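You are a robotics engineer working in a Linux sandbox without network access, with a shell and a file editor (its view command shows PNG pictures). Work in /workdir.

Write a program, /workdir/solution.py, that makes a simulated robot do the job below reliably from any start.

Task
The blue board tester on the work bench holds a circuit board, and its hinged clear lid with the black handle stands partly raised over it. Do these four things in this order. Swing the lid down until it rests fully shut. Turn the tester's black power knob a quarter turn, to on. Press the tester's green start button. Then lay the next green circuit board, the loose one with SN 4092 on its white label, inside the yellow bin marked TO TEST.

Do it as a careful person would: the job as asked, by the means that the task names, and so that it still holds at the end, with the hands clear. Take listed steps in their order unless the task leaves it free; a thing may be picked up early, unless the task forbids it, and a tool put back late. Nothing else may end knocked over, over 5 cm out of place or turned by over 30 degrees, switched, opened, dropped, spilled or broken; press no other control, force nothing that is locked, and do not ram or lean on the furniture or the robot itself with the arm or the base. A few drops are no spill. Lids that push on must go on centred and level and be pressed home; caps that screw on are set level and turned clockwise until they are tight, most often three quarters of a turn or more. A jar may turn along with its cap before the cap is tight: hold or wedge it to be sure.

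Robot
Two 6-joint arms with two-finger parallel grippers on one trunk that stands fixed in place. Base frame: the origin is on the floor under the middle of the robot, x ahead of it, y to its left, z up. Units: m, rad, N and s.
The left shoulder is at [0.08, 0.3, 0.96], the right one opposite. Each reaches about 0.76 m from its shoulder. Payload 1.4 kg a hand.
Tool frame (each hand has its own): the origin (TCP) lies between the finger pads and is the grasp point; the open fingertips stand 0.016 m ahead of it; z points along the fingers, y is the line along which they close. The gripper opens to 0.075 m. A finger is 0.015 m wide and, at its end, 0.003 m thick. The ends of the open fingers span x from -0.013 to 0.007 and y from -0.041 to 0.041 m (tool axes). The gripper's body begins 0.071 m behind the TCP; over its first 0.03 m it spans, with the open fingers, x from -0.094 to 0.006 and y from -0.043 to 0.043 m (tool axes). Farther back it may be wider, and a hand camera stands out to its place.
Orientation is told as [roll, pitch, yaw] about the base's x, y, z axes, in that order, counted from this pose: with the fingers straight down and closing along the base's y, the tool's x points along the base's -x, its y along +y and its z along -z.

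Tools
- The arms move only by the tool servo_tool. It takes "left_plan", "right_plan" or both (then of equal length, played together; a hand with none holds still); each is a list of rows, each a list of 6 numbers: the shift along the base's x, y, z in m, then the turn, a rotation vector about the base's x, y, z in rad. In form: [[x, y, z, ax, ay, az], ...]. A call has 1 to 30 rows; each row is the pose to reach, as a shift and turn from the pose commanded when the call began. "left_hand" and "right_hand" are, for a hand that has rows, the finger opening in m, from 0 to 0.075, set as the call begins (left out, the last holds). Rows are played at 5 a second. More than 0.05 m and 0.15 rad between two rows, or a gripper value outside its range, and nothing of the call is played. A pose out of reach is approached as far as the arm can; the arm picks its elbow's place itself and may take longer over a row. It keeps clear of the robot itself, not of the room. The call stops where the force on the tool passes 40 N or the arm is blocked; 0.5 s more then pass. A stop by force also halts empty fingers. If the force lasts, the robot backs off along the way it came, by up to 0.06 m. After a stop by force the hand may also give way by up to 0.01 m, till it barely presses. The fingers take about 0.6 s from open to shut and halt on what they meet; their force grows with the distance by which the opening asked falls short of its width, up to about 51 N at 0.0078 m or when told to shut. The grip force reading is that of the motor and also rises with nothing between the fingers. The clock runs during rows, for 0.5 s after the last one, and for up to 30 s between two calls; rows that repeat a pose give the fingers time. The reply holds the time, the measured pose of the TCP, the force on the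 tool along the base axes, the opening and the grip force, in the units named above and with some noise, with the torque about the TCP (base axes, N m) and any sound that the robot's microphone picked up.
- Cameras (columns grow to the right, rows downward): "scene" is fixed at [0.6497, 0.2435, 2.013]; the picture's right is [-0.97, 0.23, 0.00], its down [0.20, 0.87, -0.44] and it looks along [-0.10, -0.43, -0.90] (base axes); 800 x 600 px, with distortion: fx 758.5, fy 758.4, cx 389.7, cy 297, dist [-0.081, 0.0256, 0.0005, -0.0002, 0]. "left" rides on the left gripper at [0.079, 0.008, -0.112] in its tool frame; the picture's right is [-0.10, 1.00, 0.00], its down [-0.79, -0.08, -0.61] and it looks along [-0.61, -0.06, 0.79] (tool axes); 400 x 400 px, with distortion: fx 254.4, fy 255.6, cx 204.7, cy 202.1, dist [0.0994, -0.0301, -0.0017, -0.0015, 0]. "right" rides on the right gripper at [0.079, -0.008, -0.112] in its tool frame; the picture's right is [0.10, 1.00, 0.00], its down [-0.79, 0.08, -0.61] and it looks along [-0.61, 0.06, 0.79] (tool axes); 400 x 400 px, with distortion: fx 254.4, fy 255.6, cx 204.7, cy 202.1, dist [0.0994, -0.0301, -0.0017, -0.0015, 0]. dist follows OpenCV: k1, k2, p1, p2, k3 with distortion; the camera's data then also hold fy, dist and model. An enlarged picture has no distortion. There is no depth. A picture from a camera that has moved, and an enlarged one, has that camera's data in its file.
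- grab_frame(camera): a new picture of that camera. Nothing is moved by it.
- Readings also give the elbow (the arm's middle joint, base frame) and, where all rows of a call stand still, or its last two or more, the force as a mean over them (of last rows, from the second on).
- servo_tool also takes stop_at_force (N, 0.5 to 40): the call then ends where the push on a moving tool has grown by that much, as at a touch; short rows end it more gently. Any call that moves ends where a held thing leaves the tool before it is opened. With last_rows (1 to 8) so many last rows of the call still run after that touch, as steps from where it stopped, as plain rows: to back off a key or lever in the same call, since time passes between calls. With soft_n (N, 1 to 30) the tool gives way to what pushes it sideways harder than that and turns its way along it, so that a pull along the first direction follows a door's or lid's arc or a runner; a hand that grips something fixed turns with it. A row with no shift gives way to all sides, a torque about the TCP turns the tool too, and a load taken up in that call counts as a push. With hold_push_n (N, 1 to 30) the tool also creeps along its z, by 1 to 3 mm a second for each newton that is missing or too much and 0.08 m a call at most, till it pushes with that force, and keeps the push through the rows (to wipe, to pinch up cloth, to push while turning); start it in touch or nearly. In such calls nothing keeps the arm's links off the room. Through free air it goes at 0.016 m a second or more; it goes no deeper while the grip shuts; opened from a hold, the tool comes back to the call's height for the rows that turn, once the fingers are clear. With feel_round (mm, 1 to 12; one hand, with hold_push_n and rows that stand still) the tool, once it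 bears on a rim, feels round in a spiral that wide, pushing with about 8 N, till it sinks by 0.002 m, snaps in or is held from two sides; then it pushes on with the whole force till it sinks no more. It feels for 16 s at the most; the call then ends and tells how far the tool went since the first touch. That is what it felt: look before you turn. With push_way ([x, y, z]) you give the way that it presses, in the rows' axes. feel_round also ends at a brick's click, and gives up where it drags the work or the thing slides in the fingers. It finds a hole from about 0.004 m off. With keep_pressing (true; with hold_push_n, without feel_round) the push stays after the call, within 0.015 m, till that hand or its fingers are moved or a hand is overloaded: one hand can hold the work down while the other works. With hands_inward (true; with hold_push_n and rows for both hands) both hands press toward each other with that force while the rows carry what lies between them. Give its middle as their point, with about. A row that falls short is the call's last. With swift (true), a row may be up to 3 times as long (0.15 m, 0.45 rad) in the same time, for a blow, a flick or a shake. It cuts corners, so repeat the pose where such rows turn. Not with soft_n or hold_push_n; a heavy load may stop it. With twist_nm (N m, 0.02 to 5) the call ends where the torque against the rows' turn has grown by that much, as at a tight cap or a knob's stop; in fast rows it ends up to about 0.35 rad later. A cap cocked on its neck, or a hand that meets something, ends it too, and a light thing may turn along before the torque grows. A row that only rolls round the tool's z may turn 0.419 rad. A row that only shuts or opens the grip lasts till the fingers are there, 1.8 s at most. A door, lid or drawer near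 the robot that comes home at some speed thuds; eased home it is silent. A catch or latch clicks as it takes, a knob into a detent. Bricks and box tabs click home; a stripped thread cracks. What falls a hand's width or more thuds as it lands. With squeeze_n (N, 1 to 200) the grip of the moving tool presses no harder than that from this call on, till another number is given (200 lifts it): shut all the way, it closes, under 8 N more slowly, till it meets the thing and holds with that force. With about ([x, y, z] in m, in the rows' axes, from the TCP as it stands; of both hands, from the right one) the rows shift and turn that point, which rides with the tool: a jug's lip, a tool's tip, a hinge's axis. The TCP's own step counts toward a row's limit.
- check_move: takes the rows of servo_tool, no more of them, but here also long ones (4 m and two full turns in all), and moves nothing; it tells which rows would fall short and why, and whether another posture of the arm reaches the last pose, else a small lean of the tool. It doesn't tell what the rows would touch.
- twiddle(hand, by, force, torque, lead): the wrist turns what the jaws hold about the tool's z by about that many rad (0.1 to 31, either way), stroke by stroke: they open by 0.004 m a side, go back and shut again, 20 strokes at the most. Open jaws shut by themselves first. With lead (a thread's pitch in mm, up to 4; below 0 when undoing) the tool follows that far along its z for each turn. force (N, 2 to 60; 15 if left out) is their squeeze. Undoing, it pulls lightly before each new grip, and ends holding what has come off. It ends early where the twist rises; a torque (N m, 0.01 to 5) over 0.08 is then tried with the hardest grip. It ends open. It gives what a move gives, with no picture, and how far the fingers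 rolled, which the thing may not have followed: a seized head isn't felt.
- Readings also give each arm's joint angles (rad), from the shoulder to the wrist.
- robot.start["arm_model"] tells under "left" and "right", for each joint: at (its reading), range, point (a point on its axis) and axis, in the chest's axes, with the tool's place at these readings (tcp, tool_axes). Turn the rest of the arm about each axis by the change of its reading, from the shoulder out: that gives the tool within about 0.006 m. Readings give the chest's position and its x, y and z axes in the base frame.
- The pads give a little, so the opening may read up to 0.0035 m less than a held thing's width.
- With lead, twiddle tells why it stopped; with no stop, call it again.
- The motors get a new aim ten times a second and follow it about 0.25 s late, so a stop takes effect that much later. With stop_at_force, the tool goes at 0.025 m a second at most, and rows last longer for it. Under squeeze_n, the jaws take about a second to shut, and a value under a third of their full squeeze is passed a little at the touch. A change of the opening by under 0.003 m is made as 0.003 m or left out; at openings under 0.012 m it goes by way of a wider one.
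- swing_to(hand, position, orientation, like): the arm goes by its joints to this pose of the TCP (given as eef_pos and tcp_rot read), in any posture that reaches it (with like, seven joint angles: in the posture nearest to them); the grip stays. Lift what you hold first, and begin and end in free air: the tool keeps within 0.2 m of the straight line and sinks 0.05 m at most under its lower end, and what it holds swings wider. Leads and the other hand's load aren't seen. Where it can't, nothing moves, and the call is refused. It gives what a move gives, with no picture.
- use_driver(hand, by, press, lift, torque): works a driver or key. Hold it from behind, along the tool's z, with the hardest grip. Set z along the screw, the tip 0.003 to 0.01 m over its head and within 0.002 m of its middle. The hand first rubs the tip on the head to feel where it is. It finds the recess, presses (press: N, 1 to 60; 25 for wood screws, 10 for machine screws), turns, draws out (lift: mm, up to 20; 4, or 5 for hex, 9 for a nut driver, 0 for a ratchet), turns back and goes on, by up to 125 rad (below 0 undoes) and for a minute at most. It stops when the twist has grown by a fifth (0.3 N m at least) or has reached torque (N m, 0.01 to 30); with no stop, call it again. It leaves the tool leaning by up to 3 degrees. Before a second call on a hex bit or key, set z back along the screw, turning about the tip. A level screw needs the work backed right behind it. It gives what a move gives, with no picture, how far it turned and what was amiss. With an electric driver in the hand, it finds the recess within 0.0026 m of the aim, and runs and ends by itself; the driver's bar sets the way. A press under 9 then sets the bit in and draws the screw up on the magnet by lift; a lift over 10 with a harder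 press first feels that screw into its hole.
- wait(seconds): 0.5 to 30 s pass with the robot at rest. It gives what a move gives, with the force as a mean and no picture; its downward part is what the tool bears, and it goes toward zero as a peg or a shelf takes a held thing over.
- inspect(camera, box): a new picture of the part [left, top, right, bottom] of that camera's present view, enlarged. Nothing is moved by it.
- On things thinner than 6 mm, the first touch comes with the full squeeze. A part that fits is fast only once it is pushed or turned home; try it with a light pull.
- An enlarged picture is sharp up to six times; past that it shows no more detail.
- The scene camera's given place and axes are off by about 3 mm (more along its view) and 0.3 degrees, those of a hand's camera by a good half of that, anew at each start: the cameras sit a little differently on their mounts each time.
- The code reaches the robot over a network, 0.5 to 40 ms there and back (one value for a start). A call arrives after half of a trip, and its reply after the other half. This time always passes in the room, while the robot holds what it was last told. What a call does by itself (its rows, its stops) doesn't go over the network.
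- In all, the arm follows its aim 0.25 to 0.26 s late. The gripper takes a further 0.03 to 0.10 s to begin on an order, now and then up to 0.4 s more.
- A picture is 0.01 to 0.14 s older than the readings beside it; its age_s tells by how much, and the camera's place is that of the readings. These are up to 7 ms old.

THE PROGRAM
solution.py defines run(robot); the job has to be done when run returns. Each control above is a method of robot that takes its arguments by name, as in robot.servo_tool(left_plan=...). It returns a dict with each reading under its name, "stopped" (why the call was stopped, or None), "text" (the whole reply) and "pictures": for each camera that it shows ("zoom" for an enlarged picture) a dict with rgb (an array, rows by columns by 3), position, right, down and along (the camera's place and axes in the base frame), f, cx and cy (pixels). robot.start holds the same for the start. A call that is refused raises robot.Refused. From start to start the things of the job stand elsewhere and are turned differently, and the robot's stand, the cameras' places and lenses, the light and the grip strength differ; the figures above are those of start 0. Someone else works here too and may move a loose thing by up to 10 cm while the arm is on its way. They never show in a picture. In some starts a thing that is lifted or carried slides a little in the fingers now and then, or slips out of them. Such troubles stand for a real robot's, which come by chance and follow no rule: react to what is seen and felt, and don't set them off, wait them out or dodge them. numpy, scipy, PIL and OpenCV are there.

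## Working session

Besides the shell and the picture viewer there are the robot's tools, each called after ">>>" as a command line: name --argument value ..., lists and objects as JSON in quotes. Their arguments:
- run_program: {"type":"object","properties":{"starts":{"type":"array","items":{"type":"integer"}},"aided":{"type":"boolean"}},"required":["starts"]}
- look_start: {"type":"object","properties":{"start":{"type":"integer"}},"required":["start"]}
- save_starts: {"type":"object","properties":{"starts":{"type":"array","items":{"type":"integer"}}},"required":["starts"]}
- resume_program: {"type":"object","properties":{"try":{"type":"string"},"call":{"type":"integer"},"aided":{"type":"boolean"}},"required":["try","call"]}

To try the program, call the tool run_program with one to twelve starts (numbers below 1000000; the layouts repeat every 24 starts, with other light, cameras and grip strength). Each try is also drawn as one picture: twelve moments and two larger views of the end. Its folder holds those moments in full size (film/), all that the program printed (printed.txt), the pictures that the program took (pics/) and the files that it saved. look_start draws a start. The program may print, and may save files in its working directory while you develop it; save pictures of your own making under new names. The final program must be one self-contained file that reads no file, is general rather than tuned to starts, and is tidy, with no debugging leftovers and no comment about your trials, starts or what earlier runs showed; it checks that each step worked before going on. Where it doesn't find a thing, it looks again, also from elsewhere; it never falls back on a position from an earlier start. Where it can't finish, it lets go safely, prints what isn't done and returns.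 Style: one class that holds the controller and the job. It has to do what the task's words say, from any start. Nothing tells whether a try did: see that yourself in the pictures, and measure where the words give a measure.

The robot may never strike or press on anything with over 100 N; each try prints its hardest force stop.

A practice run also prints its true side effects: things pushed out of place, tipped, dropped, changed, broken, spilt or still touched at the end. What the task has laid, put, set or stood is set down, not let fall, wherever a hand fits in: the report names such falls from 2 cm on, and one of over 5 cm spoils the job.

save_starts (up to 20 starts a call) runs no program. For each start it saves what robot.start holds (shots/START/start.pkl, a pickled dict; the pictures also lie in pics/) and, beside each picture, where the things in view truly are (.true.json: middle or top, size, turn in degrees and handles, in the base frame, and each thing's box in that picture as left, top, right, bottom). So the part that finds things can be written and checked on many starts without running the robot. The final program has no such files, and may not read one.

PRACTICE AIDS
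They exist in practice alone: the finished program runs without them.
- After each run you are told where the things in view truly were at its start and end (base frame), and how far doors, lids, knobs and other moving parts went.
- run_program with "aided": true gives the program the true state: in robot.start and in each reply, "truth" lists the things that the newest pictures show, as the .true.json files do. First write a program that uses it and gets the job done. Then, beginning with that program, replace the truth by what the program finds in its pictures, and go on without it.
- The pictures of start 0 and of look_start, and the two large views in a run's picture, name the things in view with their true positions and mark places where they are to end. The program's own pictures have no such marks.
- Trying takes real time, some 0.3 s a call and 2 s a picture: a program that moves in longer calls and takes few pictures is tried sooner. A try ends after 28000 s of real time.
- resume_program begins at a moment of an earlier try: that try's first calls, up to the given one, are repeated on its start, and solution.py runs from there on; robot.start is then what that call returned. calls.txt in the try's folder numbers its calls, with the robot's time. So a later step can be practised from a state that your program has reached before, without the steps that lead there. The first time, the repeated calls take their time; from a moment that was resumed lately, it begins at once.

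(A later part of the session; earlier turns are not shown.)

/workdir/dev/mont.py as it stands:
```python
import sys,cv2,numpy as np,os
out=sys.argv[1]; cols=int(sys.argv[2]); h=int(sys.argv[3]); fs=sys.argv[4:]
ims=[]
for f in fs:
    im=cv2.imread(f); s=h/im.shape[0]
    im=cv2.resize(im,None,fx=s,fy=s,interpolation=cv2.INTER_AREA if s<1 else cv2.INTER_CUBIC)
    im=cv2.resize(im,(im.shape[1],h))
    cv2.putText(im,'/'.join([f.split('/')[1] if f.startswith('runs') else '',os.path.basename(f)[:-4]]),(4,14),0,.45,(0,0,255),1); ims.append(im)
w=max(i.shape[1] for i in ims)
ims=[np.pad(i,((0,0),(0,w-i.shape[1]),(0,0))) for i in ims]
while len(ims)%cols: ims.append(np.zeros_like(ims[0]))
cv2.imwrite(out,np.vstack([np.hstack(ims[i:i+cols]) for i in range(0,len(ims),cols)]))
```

>>> run_program --starts '[406086,407095,408104,410146,412164,413173,415215,416224,417233,418242,421293,422302]'

```text
start 406086: the program ran to its end; ended at 179 s after 99 calls; force stops 0; side effects: none; picture: runs/043_start406086/film.png
truly, at the start (base frame, m): tester lid middle [0.812, 0.15, 1.056], turned to 35.0 degrees (shut 0.0, open 100.0); tester power switch middle [0.647, 0.06, 0.966], turned to 0.0 degrees (shut 0.0, open 90.0); green start button middle [0.645, 0.24, 0.961], slid to -0.0 (shut 0.0, open 0.004); circuit board middle [0.445, 0.292, 0.887], turned -160.0 degrees; test bin top [0.398, 0.083, 0.884], turned 65.0 degrees; to test bin middle [0.398, 0.083, 0.91], turned 65.0 degrees; circuit board middle [0.668, -0.198, 0.918], turned 179.0 degrees; circuit board middle [0.668, -0.31, 0.918], turned 180.0 degrees
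truly, at the end (base frame, m): tester lid middle [0.793, 0.15, 0.998], turned to 0.0 degrees (shut 0.0, open 100.0); tester power switch middle [0.647, 0.06, 0.966], turned to 90.0 degrees (shut 0.0, open 90.0); green start button middle [0.645, 0.24, 0.961], slid to -0.0 (shut 0.0, open 0.004); circuit board middle [0.409, 0.093, 0.891], turned 155.0 degrees; test bin top [0.398, 0.083, 0.884], turned 65.0 degrees; white near button middle [0.394, -0.73, 0.904], slid to -0.0 (shut 0.0, open 0.004); black far button middle [0.394, -0.78, 0.904], slid to -0.0 (shut 0.0, open 0.004); drive switch middle [0.495, -0.735, 0.909], turned to 0.0 degrees (shut 0.0, open 90.0); to test bin middle [0.398, 0.083, 0.91], turned 65.0 degrees; clamp switch middle [0.495, -0.81, 0.909], turned to 0.0 degrees (shut 0.0, open 90.0)
truly, parts that move: tester lid turns from 0 (shut) to 100 (open) degrees: 35 at the start, -0 to 35 on the way, 0 at the end; tester power switch turns from 0 (shut) to 90 (open) degrees: 0 at the start, 0 to 90 on the way, 90 at the end; green start button slides from 0 (shut) to 4 (open) mm: -0 at the start, -0 to 4 on the way, -0 at the end; yellow read button slides from 0 (shut) to 4 (open) mm: -0 at the start, -0 to -0 on the way, -0 at the end; white near button slides from 0 (shut) to 4 (open) mm: -0 at the start, -0 to -0 on the way, -0 at the end; black far button slides from 0 (shut) to 4 (open) mm: -0 at the start, -0 to -0 on the way, -0 at the end; drive switch turns from 0 (shut) to 90 (open) degrees: 0 at the start, 0 to 0 on the way, 0 at the end; clamp switch turns from 0 (shut) to 90 (open) degrees: 0 at the start, 0 to 0 on the way, 0 at the end

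start 407095: the program ran to its end; ended at 171 s after 97 calls; force stops 0; side effects: none; picture: runs/043_start407095/film.png
truly, at the start (base frame, m): tester lid middle [0.812, -0.2, 1.056], turned to 35.0 degrees (shut 0.0, open 100.0); tester power switch middle [0.647, -0.29, 0.966], turned to 0.0 degrees (shut 0.0, open 90.0); green start button middle [0.645, -0.11, 0.961], slid to -0.0 (shut 0.0, open 0.004); circuit board middle [0.434, -0.121, 0.887], turned 19.0 degrees; test bin top [0.387, -0.358, 0.884], turned -70.0 degrees; to test bin middle [0.387, -0.358, 0.91], turned -70.0 degrees; passed bin middle [0.68, 0.3, 0.91], turned -180.0 degrees; rework bin middle [0.68, 0.435, 0.91], turned -180.0 degrees
truly, at the end (base frame, m): tester lid middle [0.793, -0.2, 0.998], turned to 0.0 degrees (shut 0.0, open 100.0); tester power switch middle [0.647, -0.29, 0.966], turned to 90.0 degrees (shut 0.0, open 90.0); green start button middle [0.645, -0.11, 0.961], slid to -0.0 (shut 0.0, open 0.004); circuit board middle [0.397, -0.382, 0.891], turned 20.0 degrees; test bin top [0.387, -0.358, 0.884], turned -71.0 degrees; to test bin middle [0.387, -0.358, 0.91], turned -71.0 degrees
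truly, parts that move: tester lid turns from 0 (shut) to 100 (open) degrees: 35 at the start, -0 to 35 on the way, 0 at the end; tester power switch turns from 0 (shut) to 90 (open) degrees: 0 at the start, 0 to 90 on the way, 90 at the end; green start button slides from 0 (shut) to 4 (open) mm: -0 at the start, -0 to 4 on the way, -0 at the end; yellow read button slides from 0 (shut) to 4 (open) mm: -0 at the start, -0 to -0 on the way, -0 at the end

start 408104: the program ran to its end; ended at 193 s after 103 calls; force stops 0; side effects: none; picture: runs/043_start408104/film.png
truly, at the start (base frame, m): tester lid middle [0.812, -0.25, 1.056], turned to 35.0 degrees (shut 0.0, open 100.0); tester power switch middle [0.647, -0.34, 0.966], turned to 0.0 degrees (shut 0.0, open 90.0); green start button middle [0.645, -0.16, 0.961], slid to -0.0 (shut 0.0, open 0.004); circuit board middle [0.482, 0.104, 0.887], turned -73.0 degrees; test bin top [0.492, -0.138, 0.884], turned -16.0 degrees; to test bin middle [0.492, -0.138, 0.91], turned -16.0 degrees; passed bin middle [0.68, 0.25, 0.91], turned -180.0 degrees; rework bin middle [0.68, 0.385, 0.91], turned -180.0 degrees
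truly, at the end (base frame, m): tester lid middle [0.793, -0.25, 0.998], turned to 0.0 degrees (shut 0.0, open 100.0); tester power switch middle [0.647, -0.34, 0.966], turned to 90.0 degrees (shut 0.0, open 90.0); green start button middle [0.645, -0.16, 0.961], slid to -0.0 (shut 0.0, open 0.004); circuit board middle [0.514, -0.14, 0.891], turned -15.0 degrees; test bin top [0.492, -0.138, 0.884], turned -16.0 degrees; to test bin middle [0.492, -0.138, 0.91], turned -16.0 degrees
truly, parts that move: tester lid turns from 0 (shut) to 100 (open) degrees: 35 at the start, -0 to 35 on the way, 0 at the end; tester power switch turns from 0 (shut) to 90 (open) degrees: 0 at the start, 0 to 90 on the way, 90 at the end; green start button slides from 0 (shut) to 4 (open) mm: -0 at the start, -0 to 4 on the way, -0 at the end; yellow read button slides from 0 (shut) to 4 (open) mm: -0 at the start, -0 to -0 on the way, -0 at the end

start 410146: the program ran to its end; ended at 207 s after 105 calls; force stops 0; side effects: none; picture: runs/043_start410146/film.png
truly, at the start (base frame, m): tester lid middle [0.812, 0.15, 1.056], turned to 35.0 degrees (shut 0.0, open 100.0); tester power switch middle [0.647, 0.06, 0.966], turned to 0.0 degrees (shut 0.0, open 90.0); green start button middle [0.645, 0.24, 0.961], slid to -0.0 (shut 0.0, open 0.004); circuit board middle [0.379, 0.255, 0.887], turned -24.0 degrees; test bin top [0.455, -0.076, 0.884], turned -173.0 degrees; to test bin middle [0.455, -0.076, 0.91], turned -173.0 degrees; circuit board middle [0.668, -0.198, 0.918], turned 179.0 degrees; circuit board middle [0.668, -0.31, 0.918], turned 180.0 degrees; circuit board middle [0.668, -0.422, 0.918], turned -180.0 degrees
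truly, at the end (base frame, m): tester lid middle [0.793, 0.15, 0.998], turned to 0.0 degrees (shut 0.0, open 100.0); tester power switch middle [0.647, 0.06, 0.966], turned to 90.0 degrees (shut 0.0, open 90.0); green start button middle [0.645, 0.24, 0.961], slid to -0.0 (shut 0.0, open 0.004); circuit board middle [0.44, -0.097, 0.891], turned -80.0 degrees; test bin top [0.455, -0.076, 0.884], turned -173.0 degrees; white near button middle [0.394, -0.73, 0.904], slid to -0.0 (shut 0.0, open 0.004); black far button middle [0.394, -0.78, 0.904], slid to -0.0 (shut 0.0, open 0.004); drive switch middle [0.495, -0.735, 0.909], turned to 0.0 degrees (shut 0.0, open 90.0); clamp switch middle [0.495, -0.81, 0.909], turned to 0.0 degrees (shut 0.0, open 90.0)
truly, parts that move: tester lid turns from 0 (shut) to 100 (open) degrees: 35 at the start, -0 to 35 on the way, 0 at the end; tester power switch turns from 0 (shut) to 90 (open) degrees: 0 at the start, 0 to 90 on the way, 90 at the end; green start button slides from 0 (shut) to 4 (open) mm: -0 at the start, -0 to 4 on the way, -0 at the end; yellow read button slides from 0 (shut) to 4 (open) mm: -0 at the start, -0 to -0 on the way, -0 at the end; drive switch turns from 0 (shut) to 90 (open) degrees: 0 at the start, 0 to 0 on the way, 0 at the end; white near button slides from 0 (shut) to 4 (open) mm: -0 at the start, -0 to -0 on the way, -0 at the end; black far button slides from 0 (shut) to 4 (open) mm: -0 at the start, -0 to -0 on the way, -0 at the end; clamp switch turns from 0 (shut) to 90 (open) degrees: 0 at the start, 0 to 0 on the way, 0 at the end

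start 412164: the program ran to its end; ended at 211 s after 105 calls; force stops 0; side effects: none; picture: runs/043_start412164/film.png
truly, at the start (base frame, m): tester lid middle [0.812, 0.15, 1.056], turned to 35.0 degrees (shut 0.0, open 100.0); tester power switch middle [0.647, 0.06, 0.966], turned to 0.0 degrees (shut 0.0, open 90.0); green start button middle [0.645, 0.24, 0.961], slid to -0.0 (shut 0.0, open 0.004); circuit board middle [0.372, -0.02, 0.887], turned -87.0 degrees; test bin top [0.525, -0.06, 0.884], turned 91.0 degrees; to test bin middle [0.525, -0.06, 0.91], turned 91.0 degrees; circuit board middle [0.668, -0.198, 0.918], turned 179.0 degrees; circuit board middle [0.668, -0.31, 0.918], turned 180.0 degrees; circuit board middle [0.668, -0.422, 0.918], turned -180.0 degrees
truly, at the end (base frame, m): tester lid middle [0.793, 0.15, 0.998], turned to 0.0 degrees (shut 0.0, open 100.0); tester power switch middle [0.647, 0.06, 0.966], turned to 89.6 degrees (shut 0.0, open 90.0); green start button middle [0.645, 0.24, 0.961], slid to -0.0 (shut 0.0, open 0.004); circuit board middle [0.538, -0.042, 0.891], turned -179.0 degrees; test bin top [0.525, -0.06, 0.884], turned 91.0 degrees; white near button middle [0.394, -0.73, 0.904], slid to -0.0 (shut 0.0, open 0.004); drive switch middle [0.495, -0.735, 0.909], turned to 0.0 degrees (shut 0.0, open 90.0)
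truly, parts that move: tester lid turns from 0 (shut) to 100 (open) degrees: 35 at the start, -0 to 35 on the way, 0 at the end; tester power switch turns from 0 (shut) to 90 (open) degrees: 0 at the start, 0 to 89.8 on the way, 89.6 at the end; green start button slides from 0 (shut) to 4 (open) mm: -0 at the start, -0 to 4 on the way, -0 at the end; yellow read button slides from 0 (shut) to 4 (open) mm: -0 at the start, -0 to -0 on the way, -0 at the end; white near button slides from 0 (shut) to 4 (open) mm: -0 at the start, -0 to -0 on the way, -0 at the end; drive switch turns from 0 (shut) to 90 (open) degrees: 0 at the start, 0 to 0 on the way, 0 at the end

start 413173: the program ran to its end; ended at 179 s after 98 calls; force stops 0; side effects: none; picture: runs/043_start413173/film.png
truly, at the start (base frame, m): tester lid middle [0.812, -0.15, 1.056], turned to 35.0 degrees (shut 0.0, open 100.0); tester power switch middle [0.647, -0.24, 0.966], turned to 0.0 degrees (shut 0.0, open 90.0); green start button middle [0.645, -0.06, 0.961], slid to -0.0 (shut 0.0, open 0.004); circuit board middle [0.452, -0.045, 0.887], turned 63.0 degrees; test bin top [0.459, -0.219, 0.884], turned -26.0 degrees; to test bin middle [0.459, -0.219, 0.91], turned -26.0 degrees; passed bin middle [0.68, 0.35, 0.91], turned -180.0 degrees; circuit board middle [0.668, -0.498, 0.918], turned 179.0 degrees; yellow read button middle [0.745, 0.222, 0.914], slid to -0.0 (shut 0.0, open 0.004); rework bin middle [0.68, 0.485, 0.91], turned -180.0 degrees
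truly, at the end (base frame, m): tester lid middle [0.793, -0.15, 0.998], turned to 0.0 degrees (shut 0.0, open 100.0); tester power switch middle [0.647, -0.24, 0.966], turned to 90.0 degrees (shut 0.0, open 90.0); green start button middle [0.645, -0.06, 0.961], slid to -0.0 (shut 0.0, open 0.004); circuit board middle [0.472, -0.226, 0.891], turned 63.0 degrees; test bin top [0.459, -0.219, 0.884], turned -26.0 degrees; to test bin middle [0.459, -0.219, 0.91], turned -26.0 degrees
truly, parts that move: tester lid turns from 0 (shut) to 100 (open) degrees: 35 at the start, -0 to 35 on the way, 0 at the end; tester power switch turns from 0 (shut) to 90 (open) degrees: 0 at the start, 0 to 90 on the way, 90 at the end; green start button slides from 0 (shut) to 4 (open) mm: -0 at the start, -0 to 4 on the way, -0 at the end; yellow read button slides from 0 (shut) to 4 (open) mm: -0 at the start, -0 to -0 on the way, -0 at the end

start 415215: the program ran to its end; ended at 184 s after 100 calls; force stops 0; side effects: none; picture: runs/043_start415215/film.png
truly, at the start (base frame, m): tester lid middle [0.812, -0.25, 1.056], turned to 35.0 degrees (shut 0.0, open 100.0); tester power switch middle [0.647, -0.34, 0.966], turned to 0.0 degrees (shut 0.0, open 90.0); green start button middle [0.645, -0.16, 0.961], slid to -0.0 (shut 0.0, open 0.004); circuit board middle [0.443, 0.059, 0.887], turned -39.0 degrees; test bin top [0.529, -0.344, 0.884], turned 98.0 degrees; to test bin middle [0.529, -0.344, 0.91], turned 98.0 degrees; passed bin middle [0.68, 0.25, 0.91], turned -180.0 degrees; rework bin middle [0.68, 0.385, 0.91], turned -180.0 degrees
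truly, at the end (base frame, m): tester lid middle [0.793, -0.25, 0.998], turned to 0.0 degrees (shut 0.0, open 100.0); tester power switch middle [0.647, -0.34, 0.966], turned to 89.9 degrees (shut 0.0, open 90.0); green start button middle [0.645, -0.16, 0.961], slid to -0.0 (shut 0.0, open 0.004); circuit board middle [0.537, -0.36, 0.891], turned -84.0 degrees; test bin top [0.529, -0.344, 0.884], turned 98.0 degrees; to test bin middle [0.529, -0.344, 0.91], turned 98.0 degrees
truly, parts that move: tester lid turns from 0 (shut) to 100 (open) degrees: 35 at the start, -0 to 35 on the way, 0 at the end; tester power switch turns from 0 (shut) to 90 (open) degrees: 0 at the start, 0 to 89.9 on the way, 89.9 at the end; green start button slides from 0 (shut) to 4 (open) mm: -0 at the start, -0 to 4 on the way, -0 at the end; yellow read button slides from 0 (shut) to 4 (open) mm: -0 at the start, -0 to -0 on the way, -0 at the end

start 416224: the program ran to its end; ended at 197 s after 103 calls; force stops 0; side effects: none; picture: runs/043_start416224/film.png
truly, at the start (base frame, m): tester lid middle [0.812, 0.15, 1.056], turned to 35.0 degrees (shut 0.0, open 100.0); tester power switch middle [0.647, 0.06, 0.966], turned to 0.0 degrees (shut 0.0, open 90.0); green start button middle [0.645, 0.24, 0.961], slid to -0.0 (shut 0.0, open 0.004); circuit board middle [0.538, 0.377, 0.887], turned 64.0 degrees; test bin top [0.456, 0.1, 0.884], turned 112.0 degrees; to test bin middle [0.456, 0.1, 0.91], turned 112.0 degrees; circuit board middle [0.668, -0.198, 0.918], turned 179.0 degrees; circuit board middle [0.668, -0.31, 0.918], turned 180.0 degrees; circuit board middle [0.668, -0.422, 0.918], turned -180.0 degrees
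truly, at the end (base frame, m): tester lid middle [0.793, 0.15, 0.998], turned to 0.0 degrees (shut 0.0, open 100.0); tester power switch middle [0.647, 0.06, 0.966], turned to 89.9 degrees (shut 0.0, open 90.0); green start button middle [0.645, 0.24, 0.961], slid to -0.0 (shut 0.0, open 0.004); circuit board middle [0.468, 0.079, 0.891], turned 22.0 degrees; test bin top [0.456, 0.1, 0.884], turned 112.0 degrees; white near button middle [0.394, -0.73, 0.904], slid to -0.0 (shut 0.0, open 0.004); black far button middle [0.394, -0.78, 0.904], slid to -0.0 (shut 0.0, open 0.004); drive switch middle [0.495, -0.735, 0.909], turned to 0.0 degrees (shut 0.0, open 90.0); clamp switch middle [0.495, -0.81, 0.909], turned to 0.0 degrees (shut 0.0, open 90.0)
truly, parts that move: tester lid turns from 0 (shut) to 100 (open) degrees: 35 at the start, -0 to 35 on the way, 0 at the end; tester power switch turns from 0 (shut) to 90 (open) degrees: 0 at the start, 0 to 89.9 on the way, 89.9 at the end; green start button slides from 0 (shut) to 4 (open) mm: -0 at the start, -0 to 4 on the way, -0 at the end; drive switch turns from 0 (shut) to 90 (open) degrees: 0 at the start, 0 to 0 on the way, 0 at the end; yellow read button slides from 0 (shut) to 4 (open) mm: -0 at the start, -0 to -0 on the way, -0 at the end; white near button slides from 0 (shut) to 4 (open) mm: -0 at the start, -0 to -0 on the way, -0 at the end; black far button slides from 0 (shut) to 4 (open) mm: -0 at the start, -0 to -0 on the way, -0 at the end; clamp switch turns from 0 (shut) to 90 (open) degrees: 0 at the start, 0 to 0 on the way, 0 at the end

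start 417233: the program ran to its end; ended at 196 s after 103 calls; force stops 0; side effects: none; picture: runs/043_start417233/film.png
truly, at the start (base frame, m): tester lid middle [0.812, -0.25, 1.056], turned to 35.0 degrees (shut 0.0, open 100.0); tester power switch middle [0.647, -0.34, 0.966], turned to 0.0 degrees (shut 0.0, open 90.0); green start button middle [0.645, -0.16, 0.961], slid to -0.0 (shut 0.0, open 0.004); circuit board middle [0.519, 0.053, 0.887], turned -138.0 degrees; test bin top [0.536, -0.167, 0.884], turned 94.0 degrees; to test bin middle [0.536, -0.167, 0.91], turned 94.0 degrees; passed bin middle [0.68, 0.25, 0.91], turned -180.0 degrees; rework bin middle [0.68, 0.385, 0.91], turned -180.0 degrees
truly, at the end (base frame, m): tester lid middle [0.793, -0.25, 0.998], turned to 0.0 degrees (shut 0.0, open 100.0); tester power switch middle [0.647, -0.34, 0.966], turned to 89.3 degrees (shut 0.0, open 90.0); green start button middle [0.645, -0.16, 0.961], slid to -0.0 (shut 0.0, open 0.004); circuit board middle [0.544, -0.152, 0.891], turned -177.0 degrees; test bin top [0.536, -0.167, 0.884], turned 94.0 degrees
truly, parts that move: tester lid turns from 0 (shut) to 100 (open) degrees: 35 at the start, -0 to 35 on the way, 0 at the end; tester power switch turns from 0 (shut) to 90 (open) degrees: 0 at the start, 0 to 89.3 on the way, 89.3 at the end; green start button slides from 0 (shut) to 4 (open) mm: -0 at the start, -0 to 4 on the way, -0 at the end; yellow read button slides from 0 (shut) to 4 (open) mm: -0 at the start, -0 to -0 on the way, -0 at the end

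start 418242: the program ran to its end; ended at 205 s after 114 calls; force stops 0; side effects: none; picture: runs/043_start418242/film.png
truly, at the start (base frame, m): tester lid middle [0.812, 0.15, 1.056], turned to 35.0 degrees (shut 0.0, open 100.0); tester power switch middle [0.647, 0.06, 0.966], turned to 0.0 degrees (shut 0.0, open 90.0); green start button middle [0.645, 0.24, 0.961], slid to -0.0 (shut 0.0, open 0.004); circuit board middle [0.389, 0.466, 0.887], turned -3.0 degrees; test bin top [0.464, 0.111, 0.884], turned -34.0 degrees; to test bin middle [0.464, 0.111, 0.91], turned -34.0 degrees; circuit board middle [0.668, -0.198, 0.918], turned 179.0 degrees; circuit board middle [0.668, -0.31, 0.918], turned 180.0 degrees; circuit board middle [0.668, -0.422, 0.918], turned -180.0 degrees
truly, at the end (base frame, m): tester lid middle [0.793, 0.15, 0.998], turned to 0.0 degrees (shut 0.0, open 100.0); tester power switch middle [0.647, 0.06, 0.966], turned to 90.0 degrees (shut 0.0, open 90.0); green start button middle [0.645, 0.24, 0.961], slid to -0.0 (shut 0.0, open 0.004); circuit board middle [0.457, 0.106, 0.891], turned -124.0 degrees; test bin top [0.464, 0.111, 0.884], turned -34.0 degrees; white near button middle [0.394, -0.73, 0.904], slid to -0.0 (shut 0.0, open 0.004); black far button middle [0.394, -0.78, 0.904], slid to -0.0 (shut 0.0, open 0.004); drive switch middle [0.495, -0.735, 0.909], turned to 0.0 degrees (shut 0.0, open 90.0); clamp switch middle [0.495, -0.81, 0.909], turned to 0.0 degrees (shut 0.0, open 90.0)
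truly, parts that move: tester lid turns from 0 (shut) to 100 (open) degrees: 35 at the start, -0 to 35 on the way, 0 at the end; tester power switch turns from 0 (shut) to 90 (open) degrees: 0 at the start, 0 to 90 on the way, 90 at the end; green start button slides from 0 (shut) to 4 (open) mm: -0 at the start, -0 to 4 on the way, -0 at the end; yellow read button slides from 0 (shut) to 4 (open) mm: -0 at the start, -0 to -0 on the way, -0 at the end; white near button slides from 0 (shut) to 4 (open) mm: -0 at the start, -0 to -0 on the way, -0 at the end; black far button slides from 0 (shut) to 4 (open) mm: -0 at the start, -0 to -0 on the way, -0 at the end; drive switch turns from 0 (shut) to 90 (open) degrees: 0 at the start, 0 to 0 on the way, 0 at the end; clamp switch turns from 0 (shut) to 90 (open) degrees: 0 at the start, 0 to 0 on the way, 0 at the end

start 421293: the program ran to its end; ended at 210 s after 116 calls; force stops 0; side effects: none; picture: runs/043_start421293/film.png
truly, at the start (base frame, m): tester lid middle [0.812, 0.35, 1.056], turned to 35.0 degrees (shut 0.0, open 100.0); tester power switch middle [0.647, 0.26, 0.966], turned to 0.0 degrees (shut 0.0, open 90.0); green start button middle [0.645, 0.44, 0.961], slid to -0.0 (shut 0.0, open 0.004); circuit board middle [0.432, 0.202, 0.887], turned 81.0 degrees; test bin top [0.477, 0.051, 0.884], turned 82.0 degrees; to test bin middle [0.477, 0.051, 0.91], turned 82.0 degrees; circuit board middle [0.668, -0.222, 0.918], turned -180.0 degrees; circuit board middle [0.668, -0.334, 0.918], turned -180.0 degrees; circuit board middle [0.668, -0.11, 0.918], turned 180.0 degrees; circuit board middle [0.668, 0.002, 0.918], turned 179.0 degrees
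truly, at the end (base frame, m): tester lid middle [0.793, 0.35, 0.998], turned to 0.0 degrees (shut 0.0, open 100.0); tester power switch middle [0.647, 0.26, 0.966], turned to 90.0 degrees (shut 0.0, open 90.0); green start button middle [0.645, 0.44, 0.961], slid to -0.0 (shut 0.0, open 0.004); circuit board middle [0.479, 0.031, 0.891], turned -8.0 degrees; test bin top [0.477, 0.051, 0.884], turned 82.0 degrees; white near button middle [0.394, -0.53, 0.904], slid to -0.0 (shut 0.0, open 0.004); black far button middle [0.394, -0.58, 0.904], slid to -0.0 (shut 0.0, open 0.004); red stop button middle [0.405, -0.695, 0.918], slid to 0.0 (shut 0.0, open 0.007); drive switch middle [0.495, -0.535, 0.909], turned to 0.0 degrees (shut 0.0, open 90.0)
truly, parts that move: tester lid turns from 0 (shut) to 100 (open) degrees: 35 at the start, -0 to 35 on the way, 0 at the end; tester power switch turns from 0 (shut) to 90 (open) degrees: 0 at the start, 0 to 90 on the way, 90 at the end; green start button slides from 0 (shut) to 4 (open) mm: -0 at the start, -0 to 4 on the way, -0 at the end; yellow read button slides from 0 (shut) to 4 (open) mm: -0 at the start, -0 to -0 on the way, -0 at the end; white near button slides from 0 (shut) to 4 (open) mm: -0 at the start, -0 to -0 on the way, -0 at the end; black far button slides from 0 (shut) to 4 (open) mm: -0 at the start, -0 to -0 on the way, -0 at the end; red stop button slides from 0 (shut) to 7 (open) mm: 0 at the start, 0 to 0 on the way, 0 at the end; drive switch turns from 0 (shut) to 90 (open) degrees: 0 at the start, 0 to 0 on the way, 0 at the end

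start 422302: the program ran to its end; ended at 177 s after 98 calls; force stops 0; side effects: none; picture: runs/043_start422302/film.png
truly, at the start (base frame, m): tester lid middle [0.812, -0.25, 1.056], turned to 35.0 degrees (shut 0.0, open 100.0); tester power switch middle [0.647, -0.34, 0.966], turned to 0.0 degrees (shut 0.0, open 90.0); green start button middle [0.645, -0.16, 0.961], slid to -0.0 (shut 0.0, open 0.004); circuit board middle [0.51, 0.019, 0.887], turned 136.0 degrees; test bin top [0.507, -0.23, 0.884], turned -6.0 degrees; to test bin middle [0.507, -0.23, 0.91], turned -6.0 degrees; passed bin middle [0.68, 0.25, 0.91], turned -180.0 degrees; rework bin middle [0.68, 0.385, 0.91], turned -180.0 degrees
truly, at the end (base frame, m): tester lid middle [0.793, -0.25, 0.998], turned to 0.0 degrees (shut 0.0, open 100.0); tester power switch middle [0.647, -0.34, 0.966], turned to 90.0 degrees (shut 0.0, open 90.0); green start button middle [0.645, -0.16, 0.961], slid to -0.0 (shut 0.0, open 0.004); circuit board middle [0.508, -0.233, 0.891], turned 73.0 degrees; test bin top [0.506, -0.23, 0.884], turned -6.0 degrees; to test bin middle [0.506, -0.23, 0.91], turned -6.0 degrees
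truly, parts that move: tester lid turns from 0 (shut) to 100 (open) degrees: 35 at the start, -0 to 35 on the way, 0 at the end; tester power switch turns from 0 (shut) to 90 (open) degrees: 0 at the start, 0 to 90 on the way, 90 at the end; green start button slides from 0 (shut) to 4 (open) mm: -0 at the start, -0 to 4 on the way, -0 at the end; yellow read button slides from 0 (shut) to 4 (open) mm: -0 at the start, -0 to -0 on the way, -0 at the end
```

```bash
cd /workdir; python3 - <<'E'
import numpy as np
R={406086:((.409,.093,155),(.398,.083,65)),407095:((.397,-.382,20),(.387,-.358,-71)),408104:((.514,-.14,-15),(.492,-.138,-16)),410146:((.44,-.097,-80),(.455,-.076,-173)),412164:((.538,-.042,-179),(.525,-.06,91)),413173:((.472,-.226,63),(.459,-.219,-26)),415215:((.537,-.36,-84),(.529,-.344,98)),416224:((.468,.079,22),(.456,.1,112)),417233:((.544,-.152,-177),(.536,-.167,94)),418242:((.457,.106,-124),(.464,.111,-34)),421293:((.479,.031,-8),(.477,.051,82)),422302:((.508,-.233,73),(.506,-.23,-6))}
O=np.array([[-29,-46],[29,-46],[29,14],[10,14],[10,46],[-29,46]])*1e-3
rot=lambda a:np.array([[np.cos(a),-np.sin(a)],[np.sin(a),np.cos(a)]])
for k,(b,n) in R.items():
    p=(O@rot(np.radians(b[2])).T+b[:2]-np.array(n[:2]))@rot(np.radians(n[2]))
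    print(k,'room to inner wall %.0f mm'%(1e3*(np.array([.077,.0545])-abs(p)).min()),end='; ')
E
echo; for s in 418242 421293; do cat runs/043_start$s/printed.txt; awk '{printf "%s:%s ", $1, substr($4,1,5)}' runs/043_start$s/calls.txt | cut -d' ' -f66-; echo; ls runs/043_start$s/pics/*.png | xargs -n1 basename | tail -22 | tr '\n' ' '; echo; done; cat runs/043_start*/printed.txt | wc -c
```

```text
406086 room to inner wall 17 mm; 407095 room to inner wall 5 mm; 408104 room to inner wall 4 mm; 410146 room to inner wall 4 mm; 412164 room to inner wall 12 mm; 413173 room to inner wall 16 mm; 415215 room to inner wall 2 mm; 416224 room to inner wall 7 mm; 417233 room to inner wall 16 mm; 418242 room to inner wall 17 mm; 421293 room to inner wall 11 mm; 422302 room to inner wall 14 mm; 
66:servo 67:swing 68:grab_ 69:inspe 70:grab_ 71:inspe 72:servo 73:servo 74:grab_ 75:servo 76:servo 77:grab_ 78:servo 79:servo 80:servo 81:swing 82:grab_ 83:inspe 84:grab_ 85:inspe 86:servo 87:servo 88:grab_ 89:servo 90:servo 91:grab_ 92:servo 93:servo 94:servo 95:servo 96:servo 97:grab_ 98:servo 99:servo 100:grab_ 101:grab_ 102:grab_ 103:grab_ 104:servo 105:servo 106:servo 107:servo 108:servo 109:servo 110:swing 111:grab_ 112:inspe 113:grab_ 114:inspe 

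082_zoom.png 086_scene.png 087_zoom.png 088_scene.png 089_zoom.png 093_left.png 096_left.png 102_scene.png 103_zoom.png 104_scene.png 105_zoom.png 108_left.png 112_left.png 119_left.png 123_scene.png 124_left.png 125_left.png 126_left.png 136_scene.png 137_zoom.png 138_scene.png 139_zoom.png 
66:grab_ 67:inspe 68:servo 69:swing 70:grab_ 71:inspe 72:grab_ 73:inspe 74:servo 75:servo 76:servo 77:grab_ 78:servo 79:servo 80:grab_ 81:servo 82:servo 83:servo 84:servo 85:swing 86:grab_ 87:inspe 88:grab_ 89:inspe 90:servo 91:servo 92:grab_ 93:servo 94:servo 95:grab_ 96:servo 97:servo 98:servo 99:servo 100:servo 101:grab_ 102:servo 103:grab_ 104:grab_ 105:grab_ 106:grab_ 107:servo 108:servo 109:servo 110:servo 111:servo 112:swing 113:grab_ 114:inspe 115:grab_ 116:inspe 

085_zoom.png 089_scene.png 090_zoom.png 091_scene.png 092_zoom.png 097_left.png 101_left.png 108_scene.png 109_zoom.png 110_scene.png 111_zoom.png 114_left.png 118_left.png 125_left.png 127_scene.png 128_left.png 129_left.png 130_left.png 138_scene.png 139_zoom.png 140_scene.png 141_zoom.png 
0
```

View /workdir/runs/043_start421293/film.png

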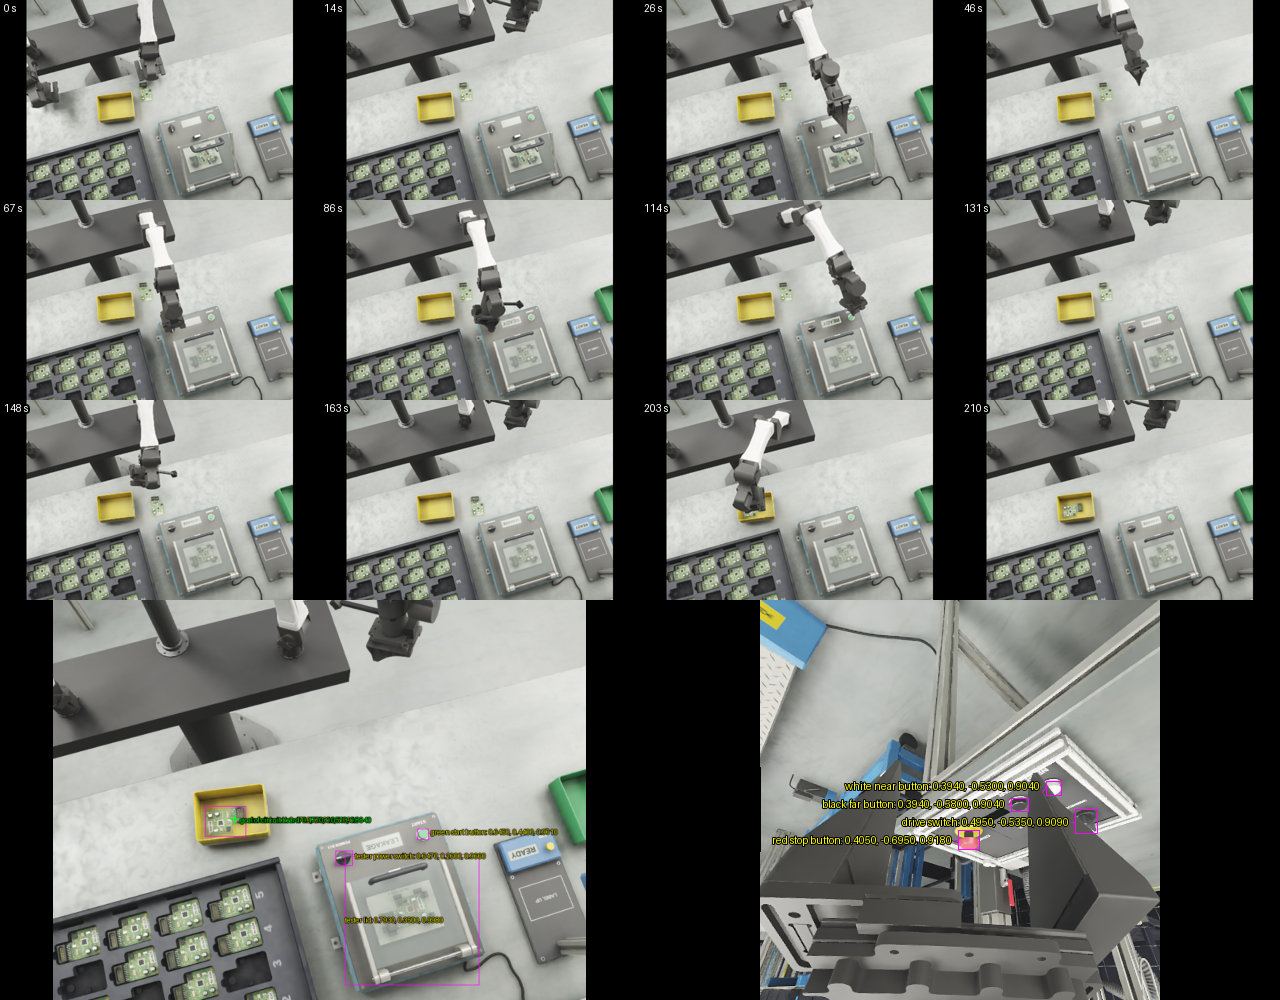

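```bash
cd /workdir; P=runs/043_start418242/pics; python3 dev/mont.py /tmp/m.png 4 300 $P/088_scene.png $P/096_left.png $P/104_scene.png $P/139_zoom.png; md5sum solution.py; python3 -c "
for n in (0,1,2,3,4,5,9,11,14,19,20,23): print(next(k for k in range(600000+n*7013,900000) if k%24==n),end=', ')"
```

```text
dc6bacf45d2e67b9c3aa4e1ca38e5c6e  solution.py
600000, 607033, 614042, 621051, 628060, 635069, 663129, 677147, 698198, 733267, 740276, 761303, 
```

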